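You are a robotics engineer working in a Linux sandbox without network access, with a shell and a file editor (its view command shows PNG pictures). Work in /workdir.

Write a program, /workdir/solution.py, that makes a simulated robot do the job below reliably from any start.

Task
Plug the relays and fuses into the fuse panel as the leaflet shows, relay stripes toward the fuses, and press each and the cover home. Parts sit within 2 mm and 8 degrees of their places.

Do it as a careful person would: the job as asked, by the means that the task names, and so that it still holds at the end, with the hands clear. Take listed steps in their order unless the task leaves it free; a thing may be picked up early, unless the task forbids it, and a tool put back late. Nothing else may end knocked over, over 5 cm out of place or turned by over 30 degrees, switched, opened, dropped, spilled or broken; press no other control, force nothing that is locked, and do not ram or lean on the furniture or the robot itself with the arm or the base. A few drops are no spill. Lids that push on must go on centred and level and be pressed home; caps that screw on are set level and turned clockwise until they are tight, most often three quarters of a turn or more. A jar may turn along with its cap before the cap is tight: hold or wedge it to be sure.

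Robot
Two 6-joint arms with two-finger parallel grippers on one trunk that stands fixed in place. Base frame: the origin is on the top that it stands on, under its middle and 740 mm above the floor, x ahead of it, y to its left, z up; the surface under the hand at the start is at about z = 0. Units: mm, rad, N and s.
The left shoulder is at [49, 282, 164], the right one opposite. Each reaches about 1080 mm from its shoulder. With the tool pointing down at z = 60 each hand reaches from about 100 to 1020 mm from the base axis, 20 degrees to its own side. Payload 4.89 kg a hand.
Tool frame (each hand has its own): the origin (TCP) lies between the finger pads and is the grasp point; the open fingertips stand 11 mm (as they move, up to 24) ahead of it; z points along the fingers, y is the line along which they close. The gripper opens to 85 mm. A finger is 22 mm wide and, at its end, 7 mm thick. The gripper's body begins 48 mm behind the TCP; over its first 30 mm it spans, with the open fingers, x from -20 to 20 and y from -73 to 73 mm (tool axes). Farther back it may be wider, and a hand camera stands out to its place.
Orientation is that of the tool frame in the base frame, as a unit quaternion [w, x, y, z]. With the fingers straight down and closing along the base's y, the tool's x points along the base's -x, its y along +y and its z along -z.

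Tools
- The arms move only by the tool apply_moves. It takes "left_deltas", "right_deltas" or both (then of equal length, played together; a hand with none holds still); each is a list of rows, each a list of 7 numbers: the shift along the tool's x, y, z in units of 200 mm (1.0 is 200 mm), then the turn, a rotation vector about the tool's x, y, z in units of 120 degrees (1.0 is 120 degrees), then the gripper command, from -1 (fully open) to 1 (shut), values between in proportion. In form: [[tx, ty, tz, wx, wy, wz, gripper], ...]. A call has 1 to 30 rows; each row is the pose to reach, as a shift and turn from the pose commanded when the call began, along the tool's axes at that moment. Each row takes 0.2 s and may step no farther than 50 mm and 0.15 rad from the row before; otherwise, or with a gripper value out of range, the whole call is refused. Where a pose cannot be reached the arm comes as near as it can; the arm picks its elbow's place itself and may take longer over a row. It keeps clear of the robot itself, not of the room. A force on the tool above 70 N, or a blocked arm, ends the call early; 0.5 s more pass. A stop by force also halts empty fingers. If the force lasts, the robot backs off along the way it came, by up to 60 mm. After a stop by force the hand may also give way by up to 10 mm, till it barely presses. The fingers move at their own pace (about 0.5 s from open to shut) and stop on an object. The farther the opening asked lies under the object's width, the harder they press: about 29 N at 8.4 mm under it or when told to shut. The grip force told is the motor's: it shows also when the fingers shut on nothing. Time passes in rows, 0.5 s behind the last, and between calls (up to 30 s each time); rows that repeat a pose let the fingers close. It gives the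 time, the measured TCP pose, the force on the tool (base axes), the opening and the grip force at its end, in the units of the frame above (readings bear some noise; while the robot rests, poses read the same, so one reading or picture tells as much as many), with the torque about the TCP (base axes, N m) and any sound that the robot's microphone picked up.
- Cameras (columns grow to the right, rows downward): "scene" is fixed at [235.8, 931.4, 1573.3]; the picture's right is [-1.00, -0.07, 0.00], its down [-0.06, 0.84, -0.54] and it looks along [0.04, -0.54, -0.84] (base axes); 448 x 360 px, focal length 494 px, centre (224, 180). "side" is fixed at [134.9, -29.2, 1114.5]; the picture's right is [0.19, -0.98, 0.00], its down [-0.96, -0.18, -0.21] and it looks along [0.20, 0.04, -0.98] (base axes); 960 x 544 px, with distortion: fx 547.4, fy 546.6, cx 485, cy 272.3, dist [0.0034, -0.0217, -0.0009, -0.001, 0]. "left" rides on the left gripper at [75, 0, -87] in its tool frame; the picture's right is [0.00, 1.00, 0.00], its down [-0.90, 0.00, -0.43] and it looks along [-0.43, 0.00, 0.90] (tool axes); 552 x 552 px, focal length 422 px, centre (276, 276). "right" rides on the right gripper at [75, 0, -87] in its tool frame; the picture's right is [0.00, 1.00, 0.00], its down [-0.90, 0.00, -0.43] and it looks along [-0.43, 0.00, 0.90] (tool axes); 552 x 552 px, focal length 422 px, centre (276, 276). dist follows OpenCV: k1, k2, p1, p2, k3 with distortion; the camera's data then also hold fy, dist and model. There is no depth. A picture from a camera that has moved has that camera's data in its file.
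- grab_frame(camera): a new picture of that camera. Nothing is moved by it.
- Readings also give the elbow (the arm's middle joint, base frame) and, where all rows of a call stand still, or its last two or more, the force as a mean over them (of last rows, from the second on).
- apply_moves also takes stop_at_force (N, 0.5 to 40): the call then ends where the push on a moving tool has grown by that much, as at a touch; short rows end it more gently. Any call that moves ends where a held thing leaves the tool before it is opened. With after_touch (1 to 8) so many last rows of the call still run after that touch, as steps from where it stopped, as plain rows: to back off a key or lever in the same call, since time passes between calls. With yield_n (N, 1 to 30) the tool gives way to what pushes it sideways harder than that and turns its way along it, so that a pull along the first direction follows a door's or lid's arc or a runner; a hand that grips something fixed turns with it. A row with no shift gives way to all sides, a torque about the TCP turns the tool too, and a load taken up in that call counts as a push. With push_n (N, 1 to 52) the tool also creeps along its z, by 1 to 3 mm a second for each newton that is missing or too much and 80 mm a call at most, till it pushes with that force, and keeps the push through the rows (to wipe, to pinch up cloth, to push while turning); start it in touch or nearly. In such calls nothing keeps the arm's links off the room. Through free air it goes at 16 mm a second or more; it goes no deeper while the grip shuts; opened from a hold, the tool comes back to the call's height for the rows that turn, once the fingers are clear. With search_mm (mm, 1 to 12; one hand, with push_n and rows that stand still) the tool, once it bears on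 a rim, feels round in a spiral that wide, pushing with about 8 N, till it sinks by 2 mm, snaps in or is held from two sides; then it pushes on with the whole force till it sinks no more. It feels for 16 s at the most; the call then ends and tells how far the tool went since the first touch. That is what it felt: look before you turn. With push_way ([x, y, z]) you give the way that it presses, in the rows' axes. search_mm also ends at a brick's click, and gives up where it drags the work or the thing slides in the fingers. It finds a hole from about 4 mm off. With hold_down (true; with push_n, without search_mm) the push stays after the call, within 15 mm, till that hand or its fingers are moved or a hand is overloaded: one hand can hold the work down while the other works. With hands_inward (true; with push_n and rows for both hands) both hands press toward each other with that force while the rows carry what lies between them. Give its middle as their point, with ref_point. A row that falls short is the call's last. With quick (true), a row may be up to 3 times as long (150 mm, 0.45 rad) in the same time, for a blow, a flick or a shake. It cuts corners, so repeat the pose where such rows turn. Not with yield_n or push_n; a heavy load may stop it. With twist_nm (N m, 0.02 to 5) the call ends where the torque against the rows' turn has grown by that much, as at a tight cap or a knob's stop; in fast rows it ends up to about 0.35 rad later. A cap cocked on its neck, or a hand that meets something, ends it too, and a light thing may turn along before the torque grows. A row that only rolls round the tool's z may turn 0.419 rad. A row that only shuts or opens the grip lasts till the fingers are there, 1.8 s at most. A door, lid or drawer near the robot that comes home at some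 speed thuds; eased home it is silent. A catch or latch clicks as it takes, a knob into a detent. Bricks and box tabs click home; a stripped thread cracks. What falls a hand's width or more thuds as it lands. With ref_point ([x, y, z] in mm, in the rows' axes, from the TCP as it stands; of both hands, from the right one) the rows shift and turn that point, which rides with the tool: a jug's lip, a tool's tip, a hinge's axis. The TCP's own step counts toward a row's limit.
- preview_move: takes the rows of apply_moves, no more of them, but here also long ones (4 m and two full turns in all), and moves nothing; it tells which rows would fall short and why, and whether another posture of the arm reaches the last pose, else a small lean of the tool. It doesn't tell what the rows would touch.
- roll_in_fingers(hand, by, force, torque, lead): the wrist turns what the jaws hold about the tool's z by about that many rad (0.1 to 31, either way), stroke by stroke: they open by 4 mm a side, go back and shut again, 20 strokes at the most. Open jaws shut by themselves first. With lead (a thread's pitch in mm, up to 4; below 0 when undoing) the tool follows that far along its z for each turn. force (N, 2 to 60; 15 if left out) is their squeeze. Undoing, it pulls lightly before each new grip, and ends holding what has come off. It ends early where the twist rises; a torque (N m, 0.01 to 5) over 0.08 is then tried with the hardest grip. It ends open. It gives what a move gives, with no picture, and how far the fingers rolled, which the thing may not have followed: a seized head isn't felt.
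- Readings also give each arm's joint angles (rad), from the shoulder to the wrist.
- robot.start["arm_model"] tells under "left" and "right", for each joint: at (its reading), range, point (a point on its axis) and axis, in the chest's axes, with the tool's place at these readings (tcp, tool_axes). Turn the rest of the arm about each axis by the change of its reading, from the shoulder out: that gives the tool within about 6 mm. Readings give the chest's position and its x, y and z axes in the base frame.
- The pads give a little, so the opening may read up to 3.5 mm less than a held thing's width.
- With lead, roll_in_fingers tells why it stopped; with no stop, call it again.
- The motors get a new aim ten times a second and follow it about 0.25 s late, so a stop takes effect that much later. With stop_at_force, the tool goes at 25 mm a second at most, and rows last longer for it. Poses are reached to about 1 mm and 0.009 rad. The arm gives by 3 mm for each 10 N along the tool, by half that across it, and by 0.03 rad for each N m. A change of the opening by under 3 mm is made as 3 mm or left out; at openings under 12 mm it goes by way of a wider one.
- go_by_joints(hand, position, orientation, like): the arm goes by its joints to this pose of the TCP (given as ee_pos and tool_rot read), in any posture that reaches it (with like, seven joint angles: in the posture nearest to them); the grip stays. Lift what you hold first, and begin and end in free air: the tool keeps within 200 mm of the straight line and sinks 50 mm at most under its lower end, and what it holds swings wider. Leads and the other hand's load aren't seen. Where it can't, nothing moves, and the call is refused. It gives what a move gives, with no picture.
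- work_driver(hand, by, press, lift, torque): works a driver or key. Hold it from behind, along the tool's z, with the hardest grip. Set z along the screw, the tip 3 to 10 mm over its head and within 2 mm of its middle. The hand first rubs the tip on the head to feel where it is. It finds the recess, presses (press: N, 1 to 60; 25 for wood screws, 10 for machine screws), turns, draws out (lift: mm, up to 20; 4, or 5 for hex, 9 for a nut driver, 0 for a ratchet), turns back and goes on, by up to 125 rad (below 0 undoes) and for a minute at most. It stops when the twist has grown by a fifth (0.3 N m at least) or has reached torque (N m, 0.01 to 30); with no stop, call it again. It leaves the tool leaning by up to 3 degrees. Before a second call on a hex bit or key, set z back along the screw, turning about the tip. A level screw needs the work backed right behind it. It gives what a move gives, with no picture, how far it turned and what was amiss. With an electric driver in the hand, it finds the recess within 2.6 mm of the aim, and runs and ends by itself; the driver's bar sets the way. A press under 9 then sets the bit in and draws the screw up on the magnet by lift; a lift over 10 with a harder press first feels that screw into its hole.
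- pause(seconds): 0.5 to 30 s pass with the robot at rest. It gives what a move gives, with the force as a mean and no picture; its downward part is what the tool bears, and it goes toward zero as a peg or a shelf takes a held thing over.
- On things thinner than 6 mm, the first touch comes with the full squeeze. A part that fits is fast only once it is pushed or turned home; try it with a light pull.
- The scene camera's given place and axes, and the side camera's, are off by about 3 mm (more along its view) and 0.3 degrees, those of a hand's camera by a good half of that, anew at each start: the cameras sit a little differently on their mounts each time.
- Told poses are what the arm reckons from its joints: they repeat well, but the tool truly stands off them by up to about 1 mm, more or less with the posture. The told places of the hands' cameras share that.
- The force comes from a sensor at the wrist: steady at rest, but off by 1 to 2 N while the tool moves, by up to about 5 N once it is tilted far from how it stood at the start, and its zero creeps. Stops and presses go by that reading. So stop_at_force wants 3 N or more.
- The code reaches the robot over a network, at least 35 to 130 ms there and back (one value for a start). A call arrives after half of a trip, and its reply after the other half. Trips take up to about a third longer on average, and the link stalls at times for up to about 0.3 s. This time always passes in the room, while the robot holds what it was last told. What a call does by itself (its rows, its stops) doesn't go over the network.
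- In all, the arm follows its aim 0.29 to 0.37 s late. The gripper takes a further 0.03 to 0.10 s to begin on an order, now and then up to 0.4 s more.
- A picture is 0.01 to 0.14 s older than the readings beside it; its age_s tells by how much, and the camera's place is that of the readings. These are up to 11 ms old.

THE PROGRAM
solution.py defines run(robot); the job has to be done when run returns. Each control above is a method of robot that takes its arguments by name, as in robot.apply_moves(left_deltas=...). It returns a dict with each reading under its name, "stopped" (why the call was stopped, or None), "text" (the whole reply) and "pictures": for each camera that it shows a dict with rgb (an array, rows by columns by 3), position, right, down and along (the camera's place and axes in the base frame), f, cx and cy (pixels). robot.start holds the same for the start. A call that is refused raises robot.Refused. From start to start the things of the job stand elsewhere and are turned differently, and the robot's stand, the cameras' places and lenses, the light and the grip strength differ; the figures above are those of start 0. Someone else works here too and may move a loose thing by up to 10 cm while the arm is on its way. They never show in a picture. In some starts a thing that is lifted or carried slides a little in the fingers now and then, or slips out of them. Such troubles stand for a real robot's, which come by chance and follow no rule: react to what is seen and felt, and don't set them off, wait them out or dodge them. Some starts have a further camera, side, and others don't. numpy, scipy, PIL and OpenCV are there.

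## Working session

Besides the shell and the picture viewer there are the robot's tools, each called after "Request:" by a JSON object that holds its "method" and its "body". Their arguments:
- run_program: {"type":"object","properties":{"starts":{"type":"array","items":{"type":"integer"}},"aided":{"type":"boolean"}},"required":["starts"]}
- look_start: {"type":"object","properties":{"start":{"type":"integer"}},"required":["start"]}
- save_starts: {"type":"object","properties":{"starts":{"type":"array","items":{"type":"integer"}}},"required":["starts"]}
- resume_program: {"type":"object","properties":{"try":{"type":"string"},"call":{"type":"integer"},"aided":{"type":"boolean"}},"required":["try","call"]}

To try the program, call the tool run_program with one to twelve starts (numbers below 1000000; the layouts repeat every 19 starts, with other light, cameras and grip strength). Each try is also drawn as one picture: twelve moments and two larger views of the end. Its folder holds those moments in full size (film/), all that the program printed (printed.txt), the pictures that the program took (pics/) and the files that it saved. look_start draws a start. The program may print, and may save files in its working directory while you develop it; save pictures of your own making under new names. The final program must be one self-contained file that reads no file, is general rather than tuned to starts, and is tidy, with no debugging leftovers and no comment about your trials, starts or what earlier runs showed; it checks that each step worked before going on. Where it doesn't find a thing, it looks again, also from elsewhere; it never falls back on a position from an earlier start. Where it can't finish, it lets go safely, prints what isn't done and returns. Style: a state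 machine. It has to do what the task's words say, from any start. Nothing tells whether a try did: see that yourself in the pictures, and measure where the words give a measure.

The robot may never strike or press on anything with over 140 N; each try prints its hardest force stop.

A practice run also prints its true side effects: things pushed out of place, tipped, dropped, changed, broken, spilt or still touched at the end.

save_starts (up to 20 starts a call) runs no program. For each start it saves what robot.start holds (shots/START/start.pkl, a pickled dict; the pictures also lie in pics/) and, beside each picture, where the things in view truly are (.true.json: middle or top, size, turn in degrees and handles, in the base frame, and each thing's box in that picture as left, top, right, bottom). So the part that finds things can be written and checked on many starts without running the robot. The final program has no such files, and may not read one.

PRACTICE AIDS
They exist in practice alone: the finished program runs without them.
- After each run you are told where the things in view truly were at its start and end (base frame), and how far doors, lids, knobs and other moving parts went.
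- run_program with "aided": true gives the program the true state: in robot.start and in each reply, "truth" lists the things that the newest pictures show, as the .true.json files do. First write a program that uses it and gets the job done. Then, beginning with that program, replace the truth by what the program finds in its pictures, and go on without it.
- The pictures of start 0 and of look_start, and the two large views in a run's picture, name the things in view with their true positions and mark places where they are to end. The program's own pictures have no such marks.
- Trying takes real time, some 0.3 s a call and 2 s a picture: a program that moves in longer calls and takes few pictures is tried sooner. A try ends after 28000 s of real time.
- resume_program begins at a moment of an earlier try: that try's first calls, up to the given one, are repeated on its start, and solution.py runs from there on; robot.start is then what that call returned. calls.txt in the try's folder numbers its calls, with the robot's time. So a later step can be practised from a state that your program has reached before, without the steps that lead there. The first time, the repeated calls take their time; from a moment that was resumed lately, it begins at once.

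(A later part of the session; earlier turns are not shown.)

```bash
cd /workdir; cat src/j_job.py
```

```text
# --------------------------------------------------------------------------------------
# The job
# --------------------------------------------------------------------------------------

LEAST_EVIDENCE = {"fuse": 0.6, "relay": 0.5, "cover": 0.5}
# Where the pins are tried, relative to the socket, when they don't go in at first.
PECKS = np.array(sorted(grid((0, -1.3, 1.3, -2.6, 2.6), (0, -1.4, 1.4, -2.8, 2.8, -4.2, 4.2), [0]),
                        key=lambda peck: length(peck * (1.2, 1, 1))))[:23]
MOST_SURVEYS, MOST_TRIES = 10, 30


class State(enum.Enum):
    START = enum.auto()
    FIND_PANEL = enum.auto()
    MEASURE_PANEL = enum.auto()
    SURVEY = enum.auto()
    LOCATE = enum.auto()
    PLAN = enum.auto()
    APPROACH = enum.auto()
    DRAG = enum.auto()
    PICK = enum.auto()
    CARRY = enum.auto()
    SET_DOWN = enum.auto()
    PLUG_IN = enum.auto()
    PRESS = enum.auto()
    CHECK_PARTS = enum.auto()
    NOTE_PANEL = enum.auto()
    SEEK_COVER = enum.auto()
    FINISH = enum.auto()
    DONE = enum.auto()


class Job:
    """The state machine: each state is the method of its name, which returns the next state."""

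    def __init__(self, robot):
        self.rig = Rig(robot)
        self.steps = STEPS + [("cover", "", 0)]
        self.fixed, self.panels, self.seated = [], {}, {}
        self.offsets = {arm: np.zeros(3) for arm in self.rig.arms}
        self.pictures, self.panel_views, self.phantoms, self.failures = [], [], [], []
        self.part = self.move = self.doubted = self.gripped = None
        self.surveys = self.tries = 0

    def run(self):
        state = State.START
        while state is not State.DONE:
            state = getattr(self, state.name.lower())()

    # What is known

    @property
    def others(self):
        return [thing for thing in self.rig.things if thing is not self.part]

    @property
    def loose(self):
        return [thing for thing in self.rig.things if thing not in self.fixed]

    def home(self, arm):
        """Where the step's part belongs, as this arm reckons its own poses."""
        kind, _, socket = self.steps[0]
        return self.panels[arm] @ home_on_panel(kind, socket)

    def holding(self):
        widest = 9 if self.part.kind == "cover" and not self.move.plugs_in else 2.5
        return -5 < self.move.arm.gap - GRIP_WIDTH[self.part.kind] < widest

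    def take_stock(self, pictures):
        """Finds the blocks and all that is still loose."""
        things = list(self.fixed)
        blocks = ["relay block", "fuse block"]
        for picture in pictures:
            picture.hide(things)
        view = TopView(pictures)
        things += choose([found for kind in blocks for found in find_large(kind, view, things)], blocks, 0.45)
        for picture in pictures:
            picture.hide(things)
        view = TopView(pictures)

        def rated(found):
            return [(score - 0.1 * sum(name == thing.name and length(thing.centre - place) < 15
                                       for name, place in self.phantoms), thing) for score, thing in found]

        candidates = [candidate for kind, colour in sorted({step[:2] for step in self.steps})
                      for candidate in rated(find_loose(kind, colour, view, things))]
        kind, colour, _ = self.steps[0]
        if kind != "cover" and not choose(candidates, [f"{colour} {kind}"], LEAST_EVIDENCE[kind] - 0.1):
            candidates += rated(find_parts(kind, colour, view, things, any_attitude=True))
        self.rig.things = things + choose(candidates, [f"{colour} {kind}".strip() for kind, colour, _ in self.steps], 0.3)
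        self.part = None

    # States

    def start(self):
        """Lifts both hands well above the table and draws them back."""
        for arm in self.rig.arms:
            arm.line(raised(arm.aim, max(390 - arm.aim[2, 3], 10)))
        for arm in self.rig.arms:
            self.rig.park(arm)
        self.rig.keep_out.append(UNKNOWN_WALL)
        return State.FIND_PANEL

    def find_panel(self):
        self.surveys += 1
        if self.surveys > MOST_SURVEYS:
            return State.FINISH
        pictures = self.rig.scan([])
        leaflet = find_leaflet(pictures)
        for picture in pictures:
            picture.hide([leaflet])
        panels = choose(find_large("panel", TopView(pictures), [leaflet]), ["panel"], 0.5)
        if not panels:
            return State.FIND_PANEL
        self.fixed = [panels[0], leaflet]
        self.rig.keep_out = [WALL.moved(leaflet.pose)] + [box.moved(panels[0].pose) for box in NEXT_TABLES]
        self.take_stock(pictures)
        return State.MEASURE_PANEL

    def measure_panel(self):
        """Each hand sights the slots from several sides, which also tells how its camera sits."""
        panel = self.fixed[0]
        for arm in list(self.rig.arms):
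            pictures = []
            for y, lean in ((0, (-0.2, 0)), (-60, (0, 0.45)), (0, (0.45, 0)), (60, (0, -0.45))):
                target = placed(panel.pose, y * Y[None])[0]
                picture = self.rig.look(target, unit(np.r_[lean, 1]), 230, [], pictures, [arm])
                pictures += [picture] if picture else []
            measured = measure_panel(pictures, panel.pose)
            if measured is None:
                return State.FIND_PANEL
            self.panels[arm], arm.camera_error = measured
        panel.pose = between(*self.panels.values(), 0.5)
        return State.LOCATE

    def survey(self):
        self.surveys += 1
        if self.surveys > MOST_SURVEYS:
            return State.FINISH
        self.take_stock(self.rig.scan(self.fixed))
        return State.SEEK_COVER if self.panel_views else State.LOCATE

    def locate(self):
        """Looks closely at a part for the present step, and at what lies around it."""
        self.tries += 1
        if self.tries > MOST_TRIES:
            return State.FINISH
        kind, colour, _ = self.steps[0]
        if self.part is None:
            loose = [thing for thing in self.loose if (thing.kind, thing.colour) == (kind, colour)]
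            if not loose:
                return State.SURVEY
            # One that has fallen on the panel goes first, as it may be in the way there.
            self.part = max(loose, key=lambda thing: self.fixed[0].boxes()[0].distance(thing.centre * (1, 1, 0)) < 5)
        part, others = self.part, self.others
        found, evidence, self.pictures = part, 0.0, []
        for number in range(4):
            side = {"relay": found.pose[:3, 2], "fuse": 0.6 * found.pose[:3, 2], "cover": -X}[kind]
            picture = self.rig.look(found.centre, unit(1.1 * Z + side * (number > 0)), 260 if kind == "cover" else 180,
                                    others, self.pictures)
            if picture is None:
                break
            self.pictures.append(picture)
            found, evidence = examine(found if evidence > LEAST_EVIDENCE[kind] else part, self.pictures, others)
            if evidence < LEAST_EVIDENCE[kind] - 0.2 or number and found.facing_known:
                break
        if evidence < LEAST_EVIDENCE[kind] or intrudes(found, self.fixed) or not true_to_colour(found, self.pictures):
            return self.search_nearby()
        part.pose, part.facing_known = found.pose, found.facing_known
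        self.refit_neighbours()
        return State.PLAN

    def search_nearby(self):
        """Looks for the missing part in the newest pictures; failing that, all over the table."""
        part, others = self.part, self.others
        self.phantoms.append((part.name, part.centre))
        candidates = find_loose(part.kind, part.colour, TopView(self.pictures), others) if self.pictures else []
        found = choose([(score, thing) for score, thing in candidates if length(thing.centre - part.centre) > 8],
                       [part.name], LEAST_EVIDENCE[part.kind])
        if not found:
            return State.SURVEY
        part.pose = found[0].pose
        return State.LOCATE

    def refit_neighbours(self):
        for thing in self.others:
            if thing not in self.fixed and min(box.distance(self.part.centre) for box in thing.boxes()) < 70:
                for picture in self.pictures:
                    picture.hide([other for other in self.rig.things if other is not thing])
                pose, evidence = refit(thing, self.pictures)
                if evidence > 0.55:
                    thing.pose = pose

    def plan(self):
        """Chooses between taking the part straight home, laying it down elsewhere first, and dragging it free."""
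        home = self.home(self.rig.arms[0])
        homes = [home, home @ turn(Z, math.pi)][:2 if self.part.kind == "fuse" else 1]
        takes = [(way, margin) for margin in SELF_MARGINS for way in (Planner.direct, Planner.fetch)]
        drags = [(Planner.drag, margin) for margin in SELF_MARGINS]
        # Tight grasps come after dragging, unless that has been tried for long.
        for way, margin in takes[:4] + drags[:2] + takes[4:] + drags[2:] if self.tries < 6 else takes + drags:
            rooms = {arm: self.rig.room(arm, margin, self.others) for arm in self.rig.arms}
            self.move = way(Planner(self.part, self.others, homes, rooms, self.failures))
            if self.move:
                if self.move.plugs_in:
                    self.move.goal = self.home(self.move.arm) @ inverse(home) @ self.move.goal
                return State.APPROACH
        self.failures = []
        return State.SURVEY

    def give_up_pose(self, tool):
        self.failures.append((self.move.arm, tool))
        self.tries += 1

    def approach(self):
        """Brings the hand over the part and checks that it is still there."""
        arm, part = self.move.arm, self.part
        if self.tries > MOST_TRIES:
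            return State.FINISH
        tool, slid = part.pose @ self.move.grasp, self.move.goal @ self.move.grasp
        then = [tool, raised(tool, HOVER)] if self.move.opening else [tool, slid, raised(slid, HOVER)]
        if not self.rig.go(arm, raised(tool, HOVER), then=then):
            arm.grip(self.move.opening)
            if not self.rig.go(arm, raised(tool, HOVER), then=then):
                self.give_up_pose(tool)
                return State.PLAN
        picture = self.rig.picture(arm, self.others)
        if picture.shows(part.boxes()[0].corners()[None], 45).mean() > 0.4:
            pose, evidence = refit(part, [picture])
            if evidence > LEAST_EVIDENCE[part.kind] - 0.12 and apart(pose, part.pose)[0] < 5:
                part.pose = between(part.pose, pose, 0.25)
            elif self.doubted is None or length(self.doubted - part.centre) > 4:
                self.doubted = part.centre
                return State.LOCATE
        arm.grip(self.move.opening)
        return State.PICK if self.move.opening else State.DRAG

    def drag(self):
        """Presses lightly on the part's top with shut fingers and slides it."""
        arm, tool = self.move.arm, self.part.pose @ self.move.grasp
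        slide = origin_of(self.move.goal) - origin_of(self.part.pose)
        arm.line(raised(tool, 10), stop_at_force=5)
        touched = not arm.line(raised(tool, -6), step=1.5, stop_at_force=3.5)
        if touched and apart(tool, arm.pose)[0] < 12:
            start = arm.pose
            arm.line(shift(slide) @ start, step=4, push_n=5, push_way=(-start[2, :3]).tolist())
            self.part.pose = shift(0.9 * (origin_of(arm.pose) - origin_of(start)) * (1, 1, 0)) @ self.part.pose
        else:
            self.give_up_pose(tool)
        arm.line(raised(arm.pose, HOVER + 5))
        return State.LOCATE

    def pick(self):
        part, move, arm = self.part, self.move, self.move.arm
        tool = part.pose @ move.grasp
        arm.line(raised(tool, HOVER - 5))
        arm.line(tool, step=5, rest=2, stop_at_force=6)
        if apart(tool, arm.pose)[0] < 3.5:
            if arm.reply["stopped"]:
                arm.line(raised(arm.pose, 2))
            # The jaws centre and square the part; what is off within their plane stays.
            off = inverse(tool) @ arm.pose
            move.grasp = nudged(move.grasp, np.r_[origin_of(off), turn_vector(off)] * (1, 0, 1, 0, 1, 0))
            arm.grip(0.0)
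            if self.holding():
                # The cover is too clear to be watched in the hand.
                self.gripped = self.rig.picture(arm, []) if move.plugs_in and part.kind != "cover" else None
                arm.line(raised(arm.aim, HOVER), step=14)
                self.rig.things = self.others
                return State.CARRY
            arm.grip(move.opening)
        self.give_up_pose(tool)
        arm.line(raised(arm.pose, HOVER + 5))
        return State.LOCATE

    def carry(self):
        move, arm = self.move, self.move.arm
        load = placed(inverse(move.grasp), outline_points(self.part.kind))
        tool = move.goal @ move.grasp
        arrived = self.holding() and self.rig.go(arm, raised(tool, HOVER), load, [tool])
        if not self.holding():
            return self.dropped()
        if not arrived or self.gripped and has_slid(self.part.kind, move.grasp, self.gripped, self.rig.picture(arm, [])):
            return self.take_back()
        return State.PLUG_IN if move.plugs_in else State.SET_DOWN

    def dropped(self):
        """Notes that the part has left the fingers and lies somewhere below them."""
        arm = self.move.arm
        self.part.pose = at_rest(self.part.kind, LYING[self.part.kind], *origin_of(arm.pose)[:2], 0.0)
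        self.rig.things = self.others + [self.part]
        arm.line(raised(arm.pose, HOVER))
        return State.SURVEY

    def take_back(self):
        """Turns the move into one that lays the part down where it was taken."""
        move = self.move
        if move.goal is self.part.pose:
            return State.FINISH
        self.give_up_pose(move.goal @ move.grasp)
        move.goal, move.plugs_in, self.gripped = self.part.pose, False, None
        return State.CARRY

    def let_go(self, pose):
        arm = self.move.arm
        arm.grip(max(GRIP_WIDTH[self.part.kind] + 9, arm.gap + 8))
        self.part.pose = pose
        self.rig.things = self.others + [self.part]
        arm.line(raised(arm.pose, HOVER), step=14)

    def set_down(self):
        move, arm = self.move, self.move.arm
        tool = move.goal @ move.grasp
        if arm.line(raised(tool, 8), step=8, stop_at_force=6):
            arm.line(raised(tool, -4), step=1.5, stop_at_force=4)
        if not self.holding():
            return self.dropped()
        if arm.pose[2, 3] - tool[2, 3] > 12 and move.goal is not self.part.pose:
            arm.line(raised(tool, HOVER + 10))
            return self.take_back()
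        self.let_go(move.goal)
        return State.LOCATE

    def plug_in(self):
        """Lowers the pins into the socket, feeling around for it if they stand on the panel."""
        move, arm = self.move, self.move.arm
        tool, rims = move.goal @ move.grasp, [9.0 if self.part.kind == "cover" else PIN_LENGTH]

        def place():
            return origin_of(arm.pose @ inverse(move.grasp)) - origin_of(move.goal)

        if self.part.kind == "fuse":
            # A fuse stands only with its pins well in, so their ends are first felt on the panel beside the slots.
            aside = move.goal[:3, 1] * math.copysign(6, move.goal[:3, 1] @ tool[:3, 2])
            if arm.line(shift(aside + (PIN_LENGTH + 4) * Z) @ tool, step=8, stop_at_force=6):
                arm.line(raised(arm.aim, -8), step=1.0, stop_at_force=5)
            rims = [np.clip(place()[2], PIN_LENGTH - 4, PIN_LENGTH + 3)]
        for peck in PECKS + self.offsets[arm]:
            rim = min(np.percentile(rims, 75), rims[0] + 2)
            if place()[2] < rim + 4:
                arm.line(raised(arm.pose, rim + 5 - place()[2]))
            arm.line(shift(peck + (rim + 3) * Z) @ tool, step=8, rest=2, stop_at_force=6)
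            for least, force in ((-5, 8), (1.5, 8), (3, 13)):
                if least < rim - place()[2] < 7:
                    arm.line(raised(arm.aim, rim - 11.5 - place()[2]), step=1.5, stop_at_force=force)
            if not self.holding():
                return self.dropped()
            if rim - place()[2] > 4.3:
                self.offsets[arm] += 0.4 * (np.clip(place(), -2, 2) * (1, 1, 0) - self.offsets[arm])
                self.let_go(raised(move.goal, np.clip(place()[2], 0, 6)))
                return State.PRESS
            rims.append(place()[2])
            if len(rims) > 3 and min(rims[1:]) > rims[0] + 5:
                break
        arm.line(raised(arm.pose, HOVER))
        return self.take_back()

    def go_over(self, arm, kind, home):
        """Brings the hand over a thing at home. Returns the pose in which shut fingers touch its top, or None."""
        top = shift(self.offsets[arm]) @ raised(home, SHAPES[kind][0].corners()[:, 2].max() + fingertip(0))
        tools = top @ turn(Z, np.arange(4) * 90 * DEG) @ FINGERS_DOWN
        tools = tools[np.argsort(np.abs(arm.chain.solve(tools)[0] - arm.joints).max(axis=-1))]
        return next((tool for tool in tools if self.rig.go(arm, raised(tool, HOVER - 10))), None)

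    def push_home(self, arm, tool):
        """Presses down with shut fingers; tells whether they end at the height of the pose."""
        arm.opening = 0.0
        arm.line(raised(tool, 14), rest=3 if arm.gap > 5 else 1)
        for force in (28, 40):
            arm.line(raised(tool, -16), step=2, stop_at_force=force)
            height = arm.pose[2, 3] - tool[2, 3]
            if not 1.3 < height < 8:
                break
            arm.line(raised(arm.pose, 4))
        arm.line(raised(tool, HOVER - 10))
        return -3 < height <= 1.3

    def press(self):
        """Looks whether the part stands in its socket, presses it home and checks its height."""
        arm, part, home = self.move.arm, self.part, self.move.goal
        for along in (0, -85, 85) if part.kind == "cover" else [0]:
            tool = self.go_over(arm, part.kind, home @ shift(along * Y))
            if tool is None:
                return State.LOCATE
            if part.kind != "cover":
                pose, evidence = refit(part, [self.rig.picture(arm, self.others)])
                if evidence < 0.36 or apart(pose, part.pose)[0] > 6:
                    return State.LOCATE
            if not self.push_home(arm, tool):
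                self.tries += 1
                return State.PLAN if part.kind == "cover" else State.LOCATE
        part.pose = home
        self.fixed.append(part)
        self.seated[self.steps.pop(0)] = part
        self.part, self.failures, self.tries, self.surveys = None, [], 0, 0
        return {0: State.FINISH, 1: State.CHECK_PARTS}.get(len(self.steps), State.LOCATE)

    def check_parts(self):
        """Before the cover goes on, feels whether every part still sits home; takes up again what doesn't."""
        arm, loose = self.move.arm, []
        for step, part in list(self.seated.items()):
            tool = self.go_over(arm, part.kind, self.panels[arm] @ home_on_panel(step[0], step[2]))
            if tool is not None and not self.push_home(arm, tool):
                loose.append(step)
                self.fixed.remove(self.seated.pop(step))
        self.steps = loose + self.steps
        return State.SURVEY if loose else State.NOTE_PANEL

    def note_panel(self):
        """Takes pictures of the filled panel: if the clear cover falls there, it shows only against these."""
        pictures = []
        for lean in ((0, 0), (-0.5, 0.5), (-0.5, -0.5), (0.6, 0)):
            picture = self.rig.look(self.fixed[0].centre, unit(np.r_[lean, 1]), 380, self.loose, pictures)
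            if picture:
                pictures.append(picture)
                self.panel_views.append((self.rig.arms[0], self.rig.arms[0].aim, picture))
        return State.LOCATE

    def seek_cover(self):
        """Looks whether the cover has come to rest on the panel or leans against it."""
        pictures = []
        for arm, tool, earlier in self.panel_views:
            arm.opening = WIDE_OPEN
            if self.rig.go(arm, tool):
                pictures.append(self.rig.picture(arm, []))
                pictures[-1].subtract(earlier, self.fixed[0].pose)
        cover = find_fallen_cover(pictures)
        if cover is None:
            return State.LOCATE
        self.rig.things = [thing for thing in self.rig.things if thing.kind != "cover"] + [cover]
        self.part, self.doubted = cover, cover.centre
        return State.PLAN

    def finish(self):
        """Lays down what is still held, clears the hands away and tells what isn't done."""
        if self.part and self.move and self.holding() and not self.move.arm.opening:
            arm = self.move.arm
            arm.line(raised(arm.pose, -arm.pose[2, 3]), step=5, stop_at_force=5)
            self.let_go(arm.pose @ inverse(self.move.grasp))
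        for arm in self.rig.arms:
            self.rig.park(arm)
        missing = [f"{colour} {kind}".strip() for kind, colour, _ in self.steps]
        print("Not done: " + ", ".join(missing) if missing else "All parts and the cover are pressed home.")
        return State.DONE


def run(robot):
    Job(robot).run()
```

```bash
cd /workdir; cat src/a_geometry.py src/b_things.py src/d_arm.py
```

```text
"""Plugs the relays and fuses into the fuse panel, presses each home and fits the cover.

Lengths are in mm, angles in rad, forces in N. Poses are 4 x 4 matrices in the base frame;
most helpers also take stacks of them.
"""
import enum
import itertools
import math
from dataclasses import dataclass, field

import cv2
import numpy as np
from scipy import ndimage
from scipy.optimize import least_squares
from scipy.spatial.transform import Rotation

# --------------------------------------------------------------------------------------
# Geometry
# --------------------------------------------------------------------------------------

X, Y, Z = np.eye(3)
DEG = math.pi / 180
CORNERS = np.array(list(itertools.product((-1.0, 1.0), repeat=3)))


def length(v):
    return np.linalg.norm(v, axis=-1)


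def unit(v):
    return v / np.maximum(length(v), 1e-9)[..., None]


def dot(a, b):
    return np.sum(a * b, axis=-1)


def pose_of(axes=np.eye(3), origin=(0.0, 0.0, 0.0)):
    axes, origin = np.asarray(axes, float), np.asarray(origin, float)
    pose = np.zeros(np.broadcast_shapes(axes.shape[:-2], origin.shape[:-1]) + (4, 4))
    pose[..., :3, :3], pose[..., :3, 3], pose[..., 3, 3] = axes, origin, 1.0
    return pose


def shift(offset):
    return pose_of(origin=offset)


def turn(axis, angle=1.0):
    """The turn about an axis through the origin, by the angle times the axis' length."""
    vector = np.asarray(angle, float)[..., None] * axis
    axes = Rotation.from_rotvec(vector.reshape(-1, 3)).as_matrix()
    return pose_of(axes.reshape(vector.shape + (3,)))


def turn_vector(pose):
    axes = pose[..., :3, :3]
    return Rotation.from_matrix(axes.reshape(-1, 3, 3)).as_rotvec().reshape(axes.shape[:-1])


def frame(x, z, origin=(0.0, 0.0, 0.0)):
    x, z = np.broadcast_arrays(x, z)
    return pose_of(np.stack([x, np.cross(z, x), z], axis=-1), origin)


def inverse(pose):
    axes = np.swapaxes(pose[..., :3, :3], -1, -2)
    return pose_of(axes, -(axes @ pose[..., :3, 3:])[..., 0])


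def placed(pose, points):
    """Points (n, 3) given in a frame, as seen from outside it."""
    return points @ np.swapaxes(pose[..., :3, :3], -1, -2) + pose[..., None, :3, 3]


def origin_of(pose):
    return pose[..., :3, 3]


def raised(pose, height):
    return shift(np.asarray(height, float)[..., None] * Z) @ pose


def upright(x, y, yaw, z=0.0):
    return shift(np.stack(np.broadcast_arrays(x, y, z), axis=-1)) @ turn(Z, yaw)


def heading(v):
    return np.arctan2(v[..., 1], v[..., 0])


def between(start, goal, shares):
    """Poses on the straight way from start to goal."""
    shares = np.asarray(shares, float)
    poses = start @ turn(turn_vector(inverse(start) @ goal), shares)
    poses[..., :3, 3] = origin_of(start) + shares[..., None] * (origin_of(goal) - origin_of(start))
    return poses


def apart(a, b):
    """The distance and the angle between two poses."""
    step = inverse(a) @ b
    return length(origin_of(step)), length(turn_vector(step))


def nudged(pose, twist):
    """The pose after a small shift and turn (six numbers) in its own axes."""
    twist = np.asarray(twist, float)
    return pose @ shift(twist[..., :3]) @ turn(twist[..., 3:])


def grid(*ranges):
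    return np.array(list(itertools.product(*ranges)), float)


@dataclass
class Box:
    pose: np.ndarray
    half: np.ndarray

    @classmethod
    def spanning(cls, low, high):
        low, high = np.array(low, float), np.array(high, float)
        return cls(shift((low + high) / 2), (high - low) / 2)

    def moved(self, pose):
        return Box(pose @ self.pose, self.half)

    def corners(self):
        return placed(self.pose, CORNERS * self.half)

    def distance(self, points):
        """How far points lie outside the box; below zero inside it."""
        excess = np.abs((points - origin_of(self.pose)) @ self.pose[:3, :3]) - self.half
        return length(np.maximum(excess, 0)) + np.minimum(excess.max(axis=-1), 0)


# --------------------------------------------------------------------------------------
# The things of the job
# --------------------------------------------------------------------------------------

# The panel's frame lies in its top face, x from the fuse row toward the relay row. A part's
# frame lies in the middle of its top face and is parallel to the panel's once it is plugged
# in. The other things have theirs on the table, under their middle. The table is given in the
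# panel's frame, the wall in the leaflet's.
PANEL_TOP = 26.0
PIN_LENGTH = 11.0
FUSE_ROW, FUSE_PITCH, FUSE_HEIGHT = -30.0, 27.0, 22.0
RELAY_ROW, RELAY_PITCH, RELAY_HEIGHT = 34.0, 48.0, 27.6
COVER_HEIGHT = 28.0
ON_LEAFLET = shift((-96, 0, 0)) @ turn(Y, -60 * DEG)
LEAFLET_BOARD = Box.spanning((0, -210, -2), (306, 210, 0)).moved(ON_LEAFLET)
TABLE = Box.spanning((-420, -610, -200), (430, 610, -PANEL_TOP))
GROUND = Box.spanning((-2000, -2000, -200), (2000, 2000, 0))
WALL = Box.spanning((115, -2000, 0), (600, 2000, 2000))

SHAPES = {
    "fuse": [Box.spanning((-14.4, -4.2, -22), (14.4, 4.2, 0)),
             Box.spanning((-12.2, -1.5, -33), (12.2, 1.5, -22))],
    "relay": [Box.spanning((-14.15, -14.15, -27.6), (14.15, 14.15, 0)),
              Box.spanning((-11, -9, -38.6), (9, 9, -27.6))],
    "cover": [Box.spanning((-21, -114, 0), (21, 114, COVER_HEIGHT))],
    "panel": [Box.spanning((-64, -124, -PANEL_TOP), (58, 124, 0)),
              Box.spanning((-65.5, -125.5, -PANEL_TOP), (59.5, 125.5, -12)),
              Box.spanning((-14, -142, -PANEL_TOP), (14, 142, -16)),
              Box.spanning((58, 76, -PANEL_TOP), (74, 100, 0))]
             + [Box.spanning((-45, y - 2.5, 0), (-15, y + 2.5, 8)) for y in (-109, 109)],
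    "relay block": [Box.spanning((-60, -85, 0), (60, 85, 21))],
    "fuse block": [Box.spanning((-60, -78, 0), (60, 78, 21))],
    "leaflet": [Box.spanning((0, -210, -150), (306, 210, 0)).moved(ON_LEAFLET),
                Box.spanning((-97, -212, 0), (97, 212, 3))],
}
# A part at rest: how it is turned, and how high the middle of its body is above the support.
LYING = {"fuse": (turn(X, 88 * DEG), 4.2), "relay": (turn(X, 90 * DEG), 14.0), "cover": (np.eye(4), 14.0)}
ON_ITS_PINS = (np.eye(4), 24.8)
STANDING = {"fuse": [(turn(Y, 90 * DEG), 14.2), (turn(X, 180 * DEG), 11.0)],
            "relay": [(turn(X, 180 * DEG), 13.8), ON_ITS_PINS],
            "cover": []}

# The leaflet's steps in their order: kind, colour and socket, counted from the left.
STEPS = [("relay", "black", 0), ("relay", "black", 2), ("relay", "blue", 1), ("relay", "blue", 4),
         ("relay", "white", 3), ("fuse", "yellow", 1), ("fuse", "yellow", 6), ("fuse", "green", 0),
         ("fuse", "green", 3), ("fuse", "orange", 4), ("fuse", "orange", 7), ("fuse", "red", 2),
         ("fuse", "blue", 5)]


def home_on_panel(kind, socket):
    """The pose, in the panel's frame, of a part or the cover that is pressed home."""
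    if kind == "fuse":
        return shift((FUSE_ROW, (3.5 - socket) * FUSE_PITCH, FUSE_HEIGHT))
    if kind == "relay":
        return shift((RELAY_ROW, (2 - socket) * RELAY_PITCH, RELAY_HEIGHT))
    return shift((FUSE_ROW, 0, 0))


@dataclass(eq=False)
class Thing:
    kind: str
    pose: np.ndarray
    colour: str = ""
    facing_known: bool = False

    @property
    def name(self):
        return f"{self.colour} {self.kind}".strip()

    def boxes(self):
        return [box.moved(self.pose) for box in SHAPES[self.kind]]

    @property
    def centre(self):
        """The middle of its body."""
        return origin_of(self.pose @ SHAPES[self.kind][0].pose)


def at_rest(kind, attitude, x, y, yaw, floor=0.0):
    """Poses of a part that rests in an attitude with its middle over these places."""
    tilt, height = attitude
    return upright(x, y, yaw, floor + height) @ tilt @ inverse(SHAPES[kind][0].pose)


def floor_under(point, things):
    """The height of the flat top that lies under a point."""
    tops = [box.corners()[:, 2].max() for thing in things if thing.kind not in ("fuse", "relay", "leaflet")
            for box in thing.boxes()[:1] if box.distance(np.array([*point[:2], box.pose[2, 3]])) < 0]
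    return max(tops, default=0.0)


def outline_points(kind):
    """Points on a thing's surface, in its frame, that stand for it in collision checks."""
    points = []
    for box in SHAPES[kind]:
        ranges = [np.linspace(-h, h, 2 + int(h // 10)) for h in box.half]
        points.append(placed(box.pose, grid(*ranges)))
    return np.vstack(points)


# --------------------------------------------------------------------------------------
# Driving one arm
# --------------------------------------------------------------------------------------

class Arm:
    """Turns tool poses into rows of apply_moves and keeps the newest readings."""

    MAX_ROWS, ROW_LENGTH, ROW_TURN = 24, 42.0, 0.125

    def __init__(self, robot, name):
        self.robot, self.name = robot, name
        self.chain = Chain(name, robot.start)
        self.reply = robot.start
        self.aim = self.pose
        self.opening = WIDE_OPEN
        self.camera_error = np.zeros(6)

    @property
    def pose(self):
        w, x, y, z = self.reply[self.name + "_tool_rot"]
        return pose_of(Rotation.from_quat([x, y, z, w]).as_matrix(), self.reply[self.name + "_ee_pos"])

    @property
    def joints(self):
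        return np.delete(self.reply[self.name + "_joint angles"], 2)

    @property
    def gap(self):
        return self.reply[self.name + "_finger_gap"]

    def rows(self, poses):
        steps = inverse(self.aim) @ np.array(poses)
        turns = turn_vector(steps)
        for last, vector in zip(turns, turns[1:]):
            # Past half a turn, a row has to go on the same way round as the one before.
            vector += 2 * math.pi * unit(vector) * np.round(unit(vector) @ (last - vector) / (2 * math.pi))
        grip = np.full((len(steps), 1), 1 - 2 * self.opening / WIDE_OPEN)
        rows = np.hstack([origin_of(steps) / 200, turns / (120 * DEG), grip])
        return {self.name + "_deltas": rows.tolist()}

    def can_follow(self, path, then=()):
        """Whether the robot's own check lets the arm run along a path and on through some more poses."""
        picked = np.unique(np.linspace(0, len(path) - 1, 30 - len(then)).astype(int))
        try:
            return "would meet" not in self.robot.preview_move(**self.rows([*path[picked], *then]))["text"]
        except self.robot.Refused:
            return False

    def send(self, poses, **options):
        """One call through these poses. Tells whether it ran to its end."""
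        try:
            self.reply = self.robot.apply_moves(**self.rows(poses), **options)
        except self.robot.Refused:
            return False
        ended = not self.reply["stopped"]
        distance, angle = apart(poses[-1], self.pose)
        # The commanded pose is not told: track it, and draw it toward the readings.
        trusted = ended and "push_n" not in options and distance < 1.6 and angle < 0.02
        self.aim = between(poses[-1], self.pose, 0.3 if trusted else 1.0)
        return ended

    def follow(self, path):
        """Runs along a dense path in as few rows as the limits allow."""
        rows, last = [], self.aim
        for here, ahead in zip(path, [*path[1:], None]):
            if ahead is None:
                rows += [here, here]
                break
            distance, angle = apart(last, ahead)
            corner = apart(here, ahead)[0] < 1e-6 < apart(last, here)[0]
            if corner or distance > self.ROW_LENGTH or angle > self.ROW_TURN:
                rows += [here] * (2 if corner else 1)
                last = here
        while rows:
            batch, rows = rows[:self.MAX_ROWS - 2], rows[self.MAX_ROWS - 2:]
            if (not self.send([between(self.aim, batch[0], 0.5), *batch, batch[-1]])
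                    or apart(batch[-1], self.pose)[0] > 8):
                return False
        return True

    def line(self, goal, step=25.0, rest=1, **options):
        """Goes straight to a pose nearby, in rows of about that length."""
        distance, angle = apart(self.aim, goal)
        count = min(max(1, math.ceil(max(distance / step, angle / 0.1))), self.MAX_ROWS - rest)
        return self.send(between(self.aim, goal, [*np.arange(1, count + 1) / count] + [1] * rest), **options)

    def grip(self, opening):
        self.opening = opening
        self.send([self.aim] * 3)
```

```bash
cd /workdir; cat src/e_picture.py src/f_fit.py
```

```text
# --------------------------------------------------------------------------------------
# Pictures
# --------------------------------------------------------------------------------------

# Each tone is a line through the plane of log(red / green) and log(blue / green), both taken
# relative to the table's, with a tolerance and a range of log brightness. Glare moves a colour
# along its line toward grey.
TONES = {
    "blue": ([(-0.15, 0.42), (-0.3, 0.57), (-0.65, 0.79), (-1.0, 0.9), (-0.55, 0.55)], 0.05, (-9, 9)),
    "green": ([(-0.2, -0.02), (-0.5, -0.22), (-0.9, -0.47), (-1.5, -0.7)], 0.02, (-9, 9)),
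    "yellow": ([(0.03, -0.2), (0.07, -0.5), (0.12, -2.0)], 0.015, (-9, 9)),
    "orange": ([(0.19, -0.02), (0.38, -0.27), (0.5, -0.7), (0.62, -1.7)], 0.015, (-9, 9)),
    "red": ([(0.3, 0.13), (0.8, 0.09), (1.6, -0.06), (1.3, -0.28), (0.85, -0.12)], 0.02, (-9, 9)),
    "black": ([(-0.025, 0.11), (-0.035, 0.16)], 0.03, (-9, -0.38)),
    "dark": ([(0.03, -0.04), (-0.035, 0.16)], 0.04, (-9, -1.15)),
    "white": ([(-0.03, 0.08), (-0.04, 0.11)], 0.022, (-0.45, 9)),
    "metal": ([(-0.04, 0.11), (-0.07, 0.19)], 0.03, (-0.7, 9)),
    "wood": ([(0.12, -0.11), (0.22, -0.33), (0.3, -0.5)], 0.015, (-9, 9)),
    "grey": ([(-0.04, 0.14), (-0.08, 0.22)], 0.035, (-1.2, 9)),
    "smoke": ([(-0.02, -0.005), (-0.05, 0.04)], 0.025, (-1.3, 9)),
    "table": ([(-0.012, 0.018), (0.035, -0.05)], 0.025, (-0.9, 9)),
}
FAR = 5000.0


def ramp(value, start, end):
    return np.clip((value - start) / (end - start), 0, 1)


def log_colours(rgb):
    """The two log colour ratios and the log brightness of each pixel."""
    logs = np.log(cv2.GaussianBlur(rgb.astype(np.float32), (0, 0), 0.9) + 8)
    return logs[..., ::2] - logs[..., 1:2], logs.mean(axis=-1)


def table_colour(shots):
    """The colour ratios and the brightness of the table as one camera shows it."""
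    samples = np.vstack([np.dstack(log_colours(shot["rgb"]))[:330:6, ::6].reshape(-1, 3) for shot in shots])
    samples = samples[(length(samples[:, :2] - (0.05, -0.12)) < 0.22) & (samples[:, 2] > 4.0)]
    colour = np.median(samples, axis=0)
    for radius in (0.12, 0.08, 0.05, 0.04, 0.03):
        colour = np.median(samples[length(samples[:, :2] - colour[:2]) < radius], axis=0)
    return colour


def entry_depth(box, eye, rays):
    """How far along each ray a box begins, FAR where the ray misses it."""
    start = (eye - origin_of(box.pose)) @ box.pose[:3, :3]
    way = rays @ box.pose[:3, :3]
    way = np.where(np.abs(way) < 1e-9, 1e-9, way)
    near, far = (-box.half * np.sign(way) - start) / way, (box.half * np.sign(way) - start) / way
    near, far = near.max(axis=-1), far.min(axis=-1)
    return np.where((near < far) & (near > 0), near, FAR)


def blocked(eye, points, spheres):
    """Whether one of the spheres lies between the eye and each point."""
    rays, centres = points - eye, spheres[:, :3] - eye
    depth = unit(rays) @ centres.T
    tangent = dot(centres, centres) - spheres[:, 3] ** 2
    return ((depth > 0) & (depth < length(rays)[:, None]) & (tangent > 0) & (depth ** 2 > tangent)).any(axis=-1)


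def in_frame(cameras, points):
    """Whether points lie in the part of a hand camera's picture that the open fingers leave free."""
    local = placed(inverse(cameras), points)
    u, v = np.moveaxis(local[..., :2] / np.maximum(local[..., 2:], 1.0), -1, 0)
    return (np.abs(u) < 0.6) & (v > -0.6) & ((v < 0.13) | (np.abs(u) < 0.26) & (v < 0.5))


def sample(image, pixels, border=0.0):
    """The image's values at pixel positions (n, m, 2)."""
    return cv2.remap(image, (pixels - 0.5).astype(np.float32), None, cv2.INTER_LINEAR,
                     borderMode=cv2.BORDER_CONSTANT, borderValue=border)


class Picture:
    """A hand camera's picture, with what the robot and known things hide in it."""

    def __init__(self, shot, colour, camera_error, gap, robot_spheres):
        self.rgb, self.focal, self.centre = shot["rgb"], shot["f"], np.array([shot["cx"], shot["cy"]])
        axes = Rotation.from_matrix(np.array([shot["right"], shot["down"], shot["along"]]).T).as_matrix()
        self.told = pose_of(axes, shot["position"])
        self.camera = nudged(self.told, camera_error)
        self.chroma, self.light = log_colours(self.rgb)
        self.chroma -= colour[:2]
        table = length(self.chroma) < 0.04
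        self.light -= np.median(self.light[table]) if table.mean() > 0.08 else colour[2]
        self.layers = {}
        self.robot_depth = self.depth = self.draw_robot(gap, robot_spheres)
        self.hide([])

    @property
    def eye(self):
        return origin_of(self.camera)

    def pixels(self, local):
        return self.centre + self.focal * local[..., :2] / np.maximum(local[..., 2:], 1.0)

    def project(self, points):
        local = placed(inverse(self.camera), points)
        return self.pixels(local), local[..., 2]

    def draw_robot(self, gap, spheres):
        depth = np.full(self.light.shape, FAR, np.float32)
        centres, depths = self.project(spheres[:, :3])
        for index in np.argsort(-depths):
            radius, distance = spheres[index, 3], depths[index]
            if distance > 1.2 * radius:
                size = self.focal * radius / math.sqrt(distance ** 2 - radius ** 2)
                cv2.circle(depth, np.int32(centres[index]), int(size), float(distance - radius / 2), -1)
        for side in (-1, 1):
            finger = np.vstack([finger_points(gap), grid((-20, 20), (side * gap / 2, side * 75), (-35, -60))])
            finger = placed(inverse(CAMERA_ON_TOOL), finger[finger[:, 1] * side > 0])
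            hull = cv2.convexHull(np.int32(self.pixels(finger)))
            cv2.fillConvexPoly(depth, hull, 0.0)
            cv2.polylines(depth, [hull], True, 0.0, 7)
        depth[-22:] = 0
        return depth

    def hide(self, things):
        """Notes how far one can see at each pixel, with these things in the way."""
        self.depth = self.robot_depth.copy()
        size = np.array(self.light.shape[::-1])
        for box in POST + [box for thing in things for box in thing.boxes()]:
            corners, depths = self.project(box.corners())
            if depths.max() < 1:
                continue
            low, high = (corners.min(axis=0), corners.max(axis=0) + 1) if depths.min() > 1 else (0 * size, size)
            (left, top), (right, bottom) = np.clip([low, high], 0, size).astype(int)
            if right > left + 2 and bottom > top + 2:
                pixels = np.dstack(np.meshgrid(np.arange(left + 1, right, 2), np.arange(top + 1, bottom, 2)))
                rays = np.dstack([(pixels - self.centre) / self.focal, np.ones(pixels.shape[:2])])
                depth = entry_depth(box, self.eye, rays @ self.camera[:3, :3].T).astype(np.float32)
                window = self.depth[top:bottom, left:right]
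                np.minimum(window, cv2.resize(depth, window.shape[::-1], interpolation=cv2.INTER_NEAREST), window)

    def shows(self, points, slack=4.0):
        """Whether each of the points (n, m, 3) is in plain view."""
        pixels, depths = self.project(points)
        return sample(self.depth, pixels) > np.maximum(depths - slack, 1.0)

    def tone(self, name):
        """How well each pixel matches a tone, from 0 to 1."""
        if name not in self.layers:
            line, tolerance, (darkest, brightest) = TONES[name]
            line = np.array(line, np.float32)
            chroma = cv2.GaussianBlur(self.chroma, (0, 0), 1.5) if name in ("white", "smoke") else self.chroma
            u, v = cv2.split(chroma)
            miss = np.inf
            for start, way in zip(line, np.diff(line, axis=0)):
                share = np.clip(((u - start[0]) * way[0] + (v - start[1]) * way[1]) / (way @ way), 0, 1)
                nearest = start[0] + share * way[0], start[1] + share * way[1]
                spread = tolerance + 0.1 * cv2.magnitude(*nearest)
                miss = np.minimum(miss, cv2.magnitude(u - nearest[0], v - nearest[1]) / spread)
            self.layers[name] = (np.exp(-0.25 * miss ** 2 - 0.04 * miss ** 4)
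                                 * ramp(self.light, darkest - 0.2, darkest + 0.1)
                                 * ramp(self.light, brightest + 0.25, brightest - 0.1)).astype(np.float32)
            if name == "black":
                self.layers[name] = np.maximum(self.layers[name], self.tone("dark"))
            if name == "smoke":
                self.layers[name] *= ramp(self.table_light() - self.light, 0.08, 0.3)
        return self.layers[name]

    def subtract(self, earlier, panel):
        """Keeps only what has changed since an earlier picture from the same place, and takes it for the cover."""
        points = placed(panel, grid((-90, 90), (-90, 90), [5]))
        warp = cv2.getPerspectiveTransform(*(np.float32(picture.project(points)[0]) for picture in (earlier, self)))
        before = np.dstack([earlier.chroma, earlier.light, earlier.depth])
        before = cv2.warpPerspective(before, warp, self.light.shape)
        change = np.dstack([self.chroma, self.light]) - before[..., :3]
        # Shadows change the light over wide areas.
        change -= cv2.resize(ndimage.median_filter(change[::8, ::8], (25, 25, 1)), self.light.shape)
        self.chroma, self.light, self.depth = change[..., :2], change[..., 2], np.minimum(self.depth, before[..., 3])
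        self.layers = {"smoke": np.float32(ramp(length(cv2.GaussianBlur(change, (0, 0), 1.2) * (2, 2, 1)), 0.07, 0.2))}

    def table_light(self):
        """The brightness of the bare table around each pixel."""
        bare = cv2.erode(np.where(self.tone("table") > 0.6, self.light, -0.5), np.ones((5, 5), np.uint8))
        return cv2.blur(cv2.dilate(bare, np.ones((71, 71), np.uint8)), (41, 41))

    def edges(self):
        """The structure tensor, scaled so that every clear edge answers with about 1."""
        if "edges" not in self.layers:
            channels = np.dstack([self.light, 0.8 * self.chroma])
            du, dv = (cv2.Sobel(channels, cv2.CV_32F, *order, scale=0.125) for order in ((1, 0), (0, 1)))
            tensor = np.dstack([dot(du, du), dot(du, dv), dot(dv, dv)])
            strongest = cv2.dilate(np.sqrt(tensor[..., 0] + tensor[..., 2]), np.ones((5, 5), np.uint8))
            self.layers["edges"] = tensor / (cv2.blur(strongest, (3, 3))[..., None] + 0.02) ** 2
        return self.layers["edges"]


# --------------------------------------------------------------------------------------
# Fitting the things' shapes to pictures
# --------------------------------------------------------------------------------------

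PIN_PLACES = [(8.4, 0), (-7.7, 0), (0, 8.4), (0, -8.4)]
# The middle and the half sizes of each slot in the panel's top.
SLOTS = np.array([(FUSE_ROW + x, home_on_panel("fuse", n)[1, 3], 5.3, 1.8) for n in range(8) for x in (-8.2, 8.2)]
                 + [(RELAY_ROW + x, home_on_panel("relay", n)[1, 3] + y, *((1.6, 4.35) if x > 0 else (4.35, 1.6)))
                    for n in range(5) for x, y in PIN_PLACES])


class Figure:
    """What a thing looks like: a box of one tone, and marks of other tones on or near it."""

    def __init__(self, box, tone=None, marks=(), spacing=5.0, fringe=1.6, black_base=False):
        self.box, self.tone, self.marks, self.fringe, self.black_base = box, tone, marks, fringe, black_base
        counts = np.clip(np.round(2 * box.half / spacing), 2, 9).astype(int)
        steps = [((np.arange(n) + 0.5) * 2 / n - 1) for n in counts]
        faces, edges = [], []
        for axis, sign in itertools.product(range(3), (-1, 1)):
            spots = grid(*[[sign] if other == axis else steps[other][::2] - steps[other][::2].mean()
                           for other in range(3)])
            area = np.prod(np.delete(box.half, axis)) / len(spots)
            faces += [(*spot * box.half, *sign * area * np.eye(3)[axis]) for spot in spots]
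        for axis, first, second in itertools.product(range(3), (-1, 1), (-1, 1)):
            along, a, b = np.roll(np.eye(3), -axis, axis=0)
            edges += [(*(step * along + first * a + second * b) * box.half,
                       *along * box.half[axis] / counts[axis], *first * a, *second * b) for step in steps[axis]]
        self.face_points, self.face_areas = np.hsplit(np.array(faces), 2)
        self.edge_points, self.edge_steps, *self.edge_normals = np.hsplit(np.array(edges), 4)

    def agreement(self, picture, poses, colour, unseen, trust):
        """How well the thing at each pose explains a picture, from 0 to about 0.9.

        What is hidden counts as unseen, and trust is the weight of the marks. White shows only
        where it faces up: elsewhere it takes on the table's colour, though it never looks black.
        """
        local = inverse(picture.camera) @ poses @ self.box.pose
        eye = origin_of(inverse(local))[:, None]
        body = picture.tone(self.tone or colour)

        def mean(values, weights, pixels, points, hidden=unseen):
            seen = sample(picture.depth, pixels) > np.maximum(points[..., 2] - 4, 1)
            values = np.where(seen, values, hidden)
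            return (np.sum(values * weights, axis=1) + 1e-3 * hidden) / (np.sum(weights, axis=1) + 1e-3)

        def paint(normals):
            """For faces with these normals: 2 for the body's tone, 1 for black and 0 for neither."""
            up = dot(poses[:, None, 2, :3], unit(normals)) > (0.55 if colour == "white" else -2)
            return np.where((normals[:, 2] < 0) & self.black_base & (colour != "black"), 1, 2 * up)

        def match(paints, pixels):
            values = sample(body, pixels)
            return np.where(paints == 1, sample(picture.tone("black"), pixels), values) if self.black_base else values

        points = placed(local, self.face_points)
        pixels, paints = picture.pixels(points), paint(self.face_areas)
        facing = np.maximum(dot(unit(eye - self.face_points), self.face_areas), 0)
        fill = mean(match(paints, pixels), facing * (paints > 0), pixels, points)
        if colour == "white":
            fill -= 2 * mean(sample(picture.tone("black"), pixels) * (paints == 0), facing, pixels, points, 0.0)

        points = placed(local, self.edge_points)
        pixels = picture.pixels(points)
        step = picture.pixels(placed(local, self.edge_points + self.edge_steps)) - pixels
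        extent, normal = length(step), unit(step[..., ::-1] * (1, -1))
        first, second = (dot(eye - self.edge_points, normals) > 0 for normals in self.edge_normals)
        sides = first * paint(self.edge_normals[0]), second * paint(self.edge_normals[1])
        outward = np.where((sides[0] > sides[1])[..., None], *self.edge_normals[::-1])
        normal *= np.sign(dot(normal, picture.pixels(placed(local, self.edge_points + outward)) - pixels))[..., None]
        reach = normal * (self.fringe * picture.focal / np.maximum(points[..., 2:], 1.0))
        paints = np.maximum(*sides)
        outline = mean(match(paints, pixels - reach) - match(paints, pixels + reach),
                       extent * (sides[0] != sides[1]), pixels, points)
        tensor = sample(picture.edges(), pixels)
        across = dot(tensor, np.dstack([normal[..., 0] ** 2, 2 * normal.prod(axis=-1), normal[..., 1] ** 2]))
        edges = mean(np.sqrt(np.maximum(across, 0)), extent * ((first ^ second) + 0.4 * (first & second)),
                     pixels, points)

        marks = []
        for tone, spots in self.marks:
            spots = placed(inverse(self.box.pose), spots)
            way = eye - spots
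            way = np.where(np.abs(way) < 1e-6, 1e-6, way)
            near, far = ((sign * np.sign(way) * self.box.half - spots) / way for sign in (-1, 1))
            behind = (near.max(axis=-1) < far.min(axis=-1)) & (far.min(axis=-1) > 0)
            points = placed(local, spots)
            pixels = picture.pixels(points)
            marks.append(mean(np.where(behind, 0.5, sample(picture.tone(tone), pixels)),
                              np.where(behind, 0.3, 1.0), pixels, points))
        return 0.22 * fill + 0.28 * outline + 0.5 * edges + (trust * (np.mean(marks, axis=0) - edges) if marks else 0)


FIGURES = {
    "fuse": Figure(Box.spanning((-13.7, -4, -22), (13.7, 4, 0)), spacing=4.0, marks=[
        ("metal", grid((-10.2, -6.2, 6.2, 10.2), [0], (-24.5, -27.5, -30.5)))]),
    "relay": Figure(Box.spanning((-13.8, -13.8, -27), (13.8, 13.8, 0)), black_base=True, marks=[
        ("metal", np.array([(x, y, z) for x, y in PIN_PLACES for z in (-30.5, -33.5, -36.5)])),
        ("black", np.vstack([grid((-9, 0, 9), (-14.2, 14.2), [-26.6]), grid((-14.2, 14.2), (-9, 0, 9), [-26.6]),
                             grid((-11, -7, 7, 11), (-11, 11), [-27.7])]))]),
    "cover": Figure(SHAPES["cover"][0], "smoke", spacing=12.0, fringe=3.0),
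    "panel": Figure(SHAPES["panel"][0], "grey", spacing=12.0, fringe=3.0, marks=[
        ("black", np.c_[SLOTS[:, :2], np.full(len(SLOTS), 0.1)]),
        ("white", grid((7.5, 14.5), (np.arange(5) - 2) * RELAY_PITCH, [0.1]))]),
    "relay block": Figure(SHAPES["relay block"][0], "wood", spacing=12.0, fringe=3.0),
    "fuse block": Figure(SHAPES["fuse block"][0], "wood", spacing=12.0, fringe=3.0),
    "leaflet": Figure(LEAFLET_BOARD, "white", spacing=20.0, fringe=5.0),
}
RANDOM = np.random.default_rng(0)


class Fitter:
    """Searches for the pose of one thing that agrees best with some pictures."""

    def __init__(self, kind, colour, pictures, supports=(), trust=0.2):
        self.figure, self.colour, self.pictures = FIGURES[kind], colour, pictures
        self.shape, self.supports, self.trust = SHAPES[kind], supports, trust
        self.pivot = origin_of(self.figure.box.pose)

    def score(self, poses, unseen=0.4):
        chunks = np.array_split(poses, 1 + len(poses) // 1500)
        scores = np.concatenate([np.mean([self.figure.agreement(picture, chunk, self.colour, unseen, self.trust)
                                          for picture in self.pictures], axis=0) for chunk in chunks])
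        return scores - 0.012 * self.unrest(poses) if self.supports else scores

    def unrest(self, poses):
        """By how much each pose floats above its supports or sinks into them. Pins may stand in holes."""
        body, pins = (placed(poses @ box.pose, grid(*[(-1, 0, 1)] * 3) * box.half) for box in self.shape)
        body_gaps, pin_gaps = (np.min([box.distance(points).min(axis=-1) for box in self.supports], axis=0)
                               for points in (body, pins))
        sunk = -np.minimum(body_gaps, pins[..., 2].min(axis=-1))
        return np.maximum(np.maximum(sunk, np.minimum(body_gaps, pin_gaps)) - 1.5, 0)

    def best(self, poses, count):
        return poses[np.argsort(-self.score(poses))[:count]]

    def climb(self, poses, spread, rounds=9, brood=40, axes=np.eye(3)):
        """Improves each pose by ever smaller random shifts and turns; returns the best and its score.

        The spread gives the first size of the three shifts and the three turns along the axes.
        """
        def varied(twists):
            middles = placed(poses, self.pivot[None])
            return (shift(middles + twists[..., :3] @ axes.T) @ turn(twists[..., 3:] @ axes.T)
                    @ shift(-middles) @ poses[:, None])

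        for number, scale in enumerate(np.geomspace(1, 0.08, rounds)):
            twists = RANDOM.normal(size=(len(poses), brood // 2, 6)) * scale * np.array(spread)
            twists = np.concatenate([twists, -twists], axis=1)
            scores = self.score(varied(twists).reshape(-1, 4, 4)).reshape(len(poses), -1)
            weights = np.exp(-np.argsort(np.argsort(-scores)) / (0.06 * brood))[..., None]
            poses = varied(np.sum(twists * weights, axis=1, keepdims=True) / weights.sum(axis=1, keepdims=True))[:, 0]
            if number >= 2:
                poses = self.best(poses, (len(poses) + 1) // 2)
        scores = self.score(poses)
        return poses[scores.argmax()], scores.max()

    def evidence(self, pose):
        """The score of what is in view at a pose, lowered where that is little."""
        low, high = (self.score(pose[None], unseen)[0] for unseen in (0.0, 1.0))
        return low / (0.1 + 0.9 * (1 + low - high))
```

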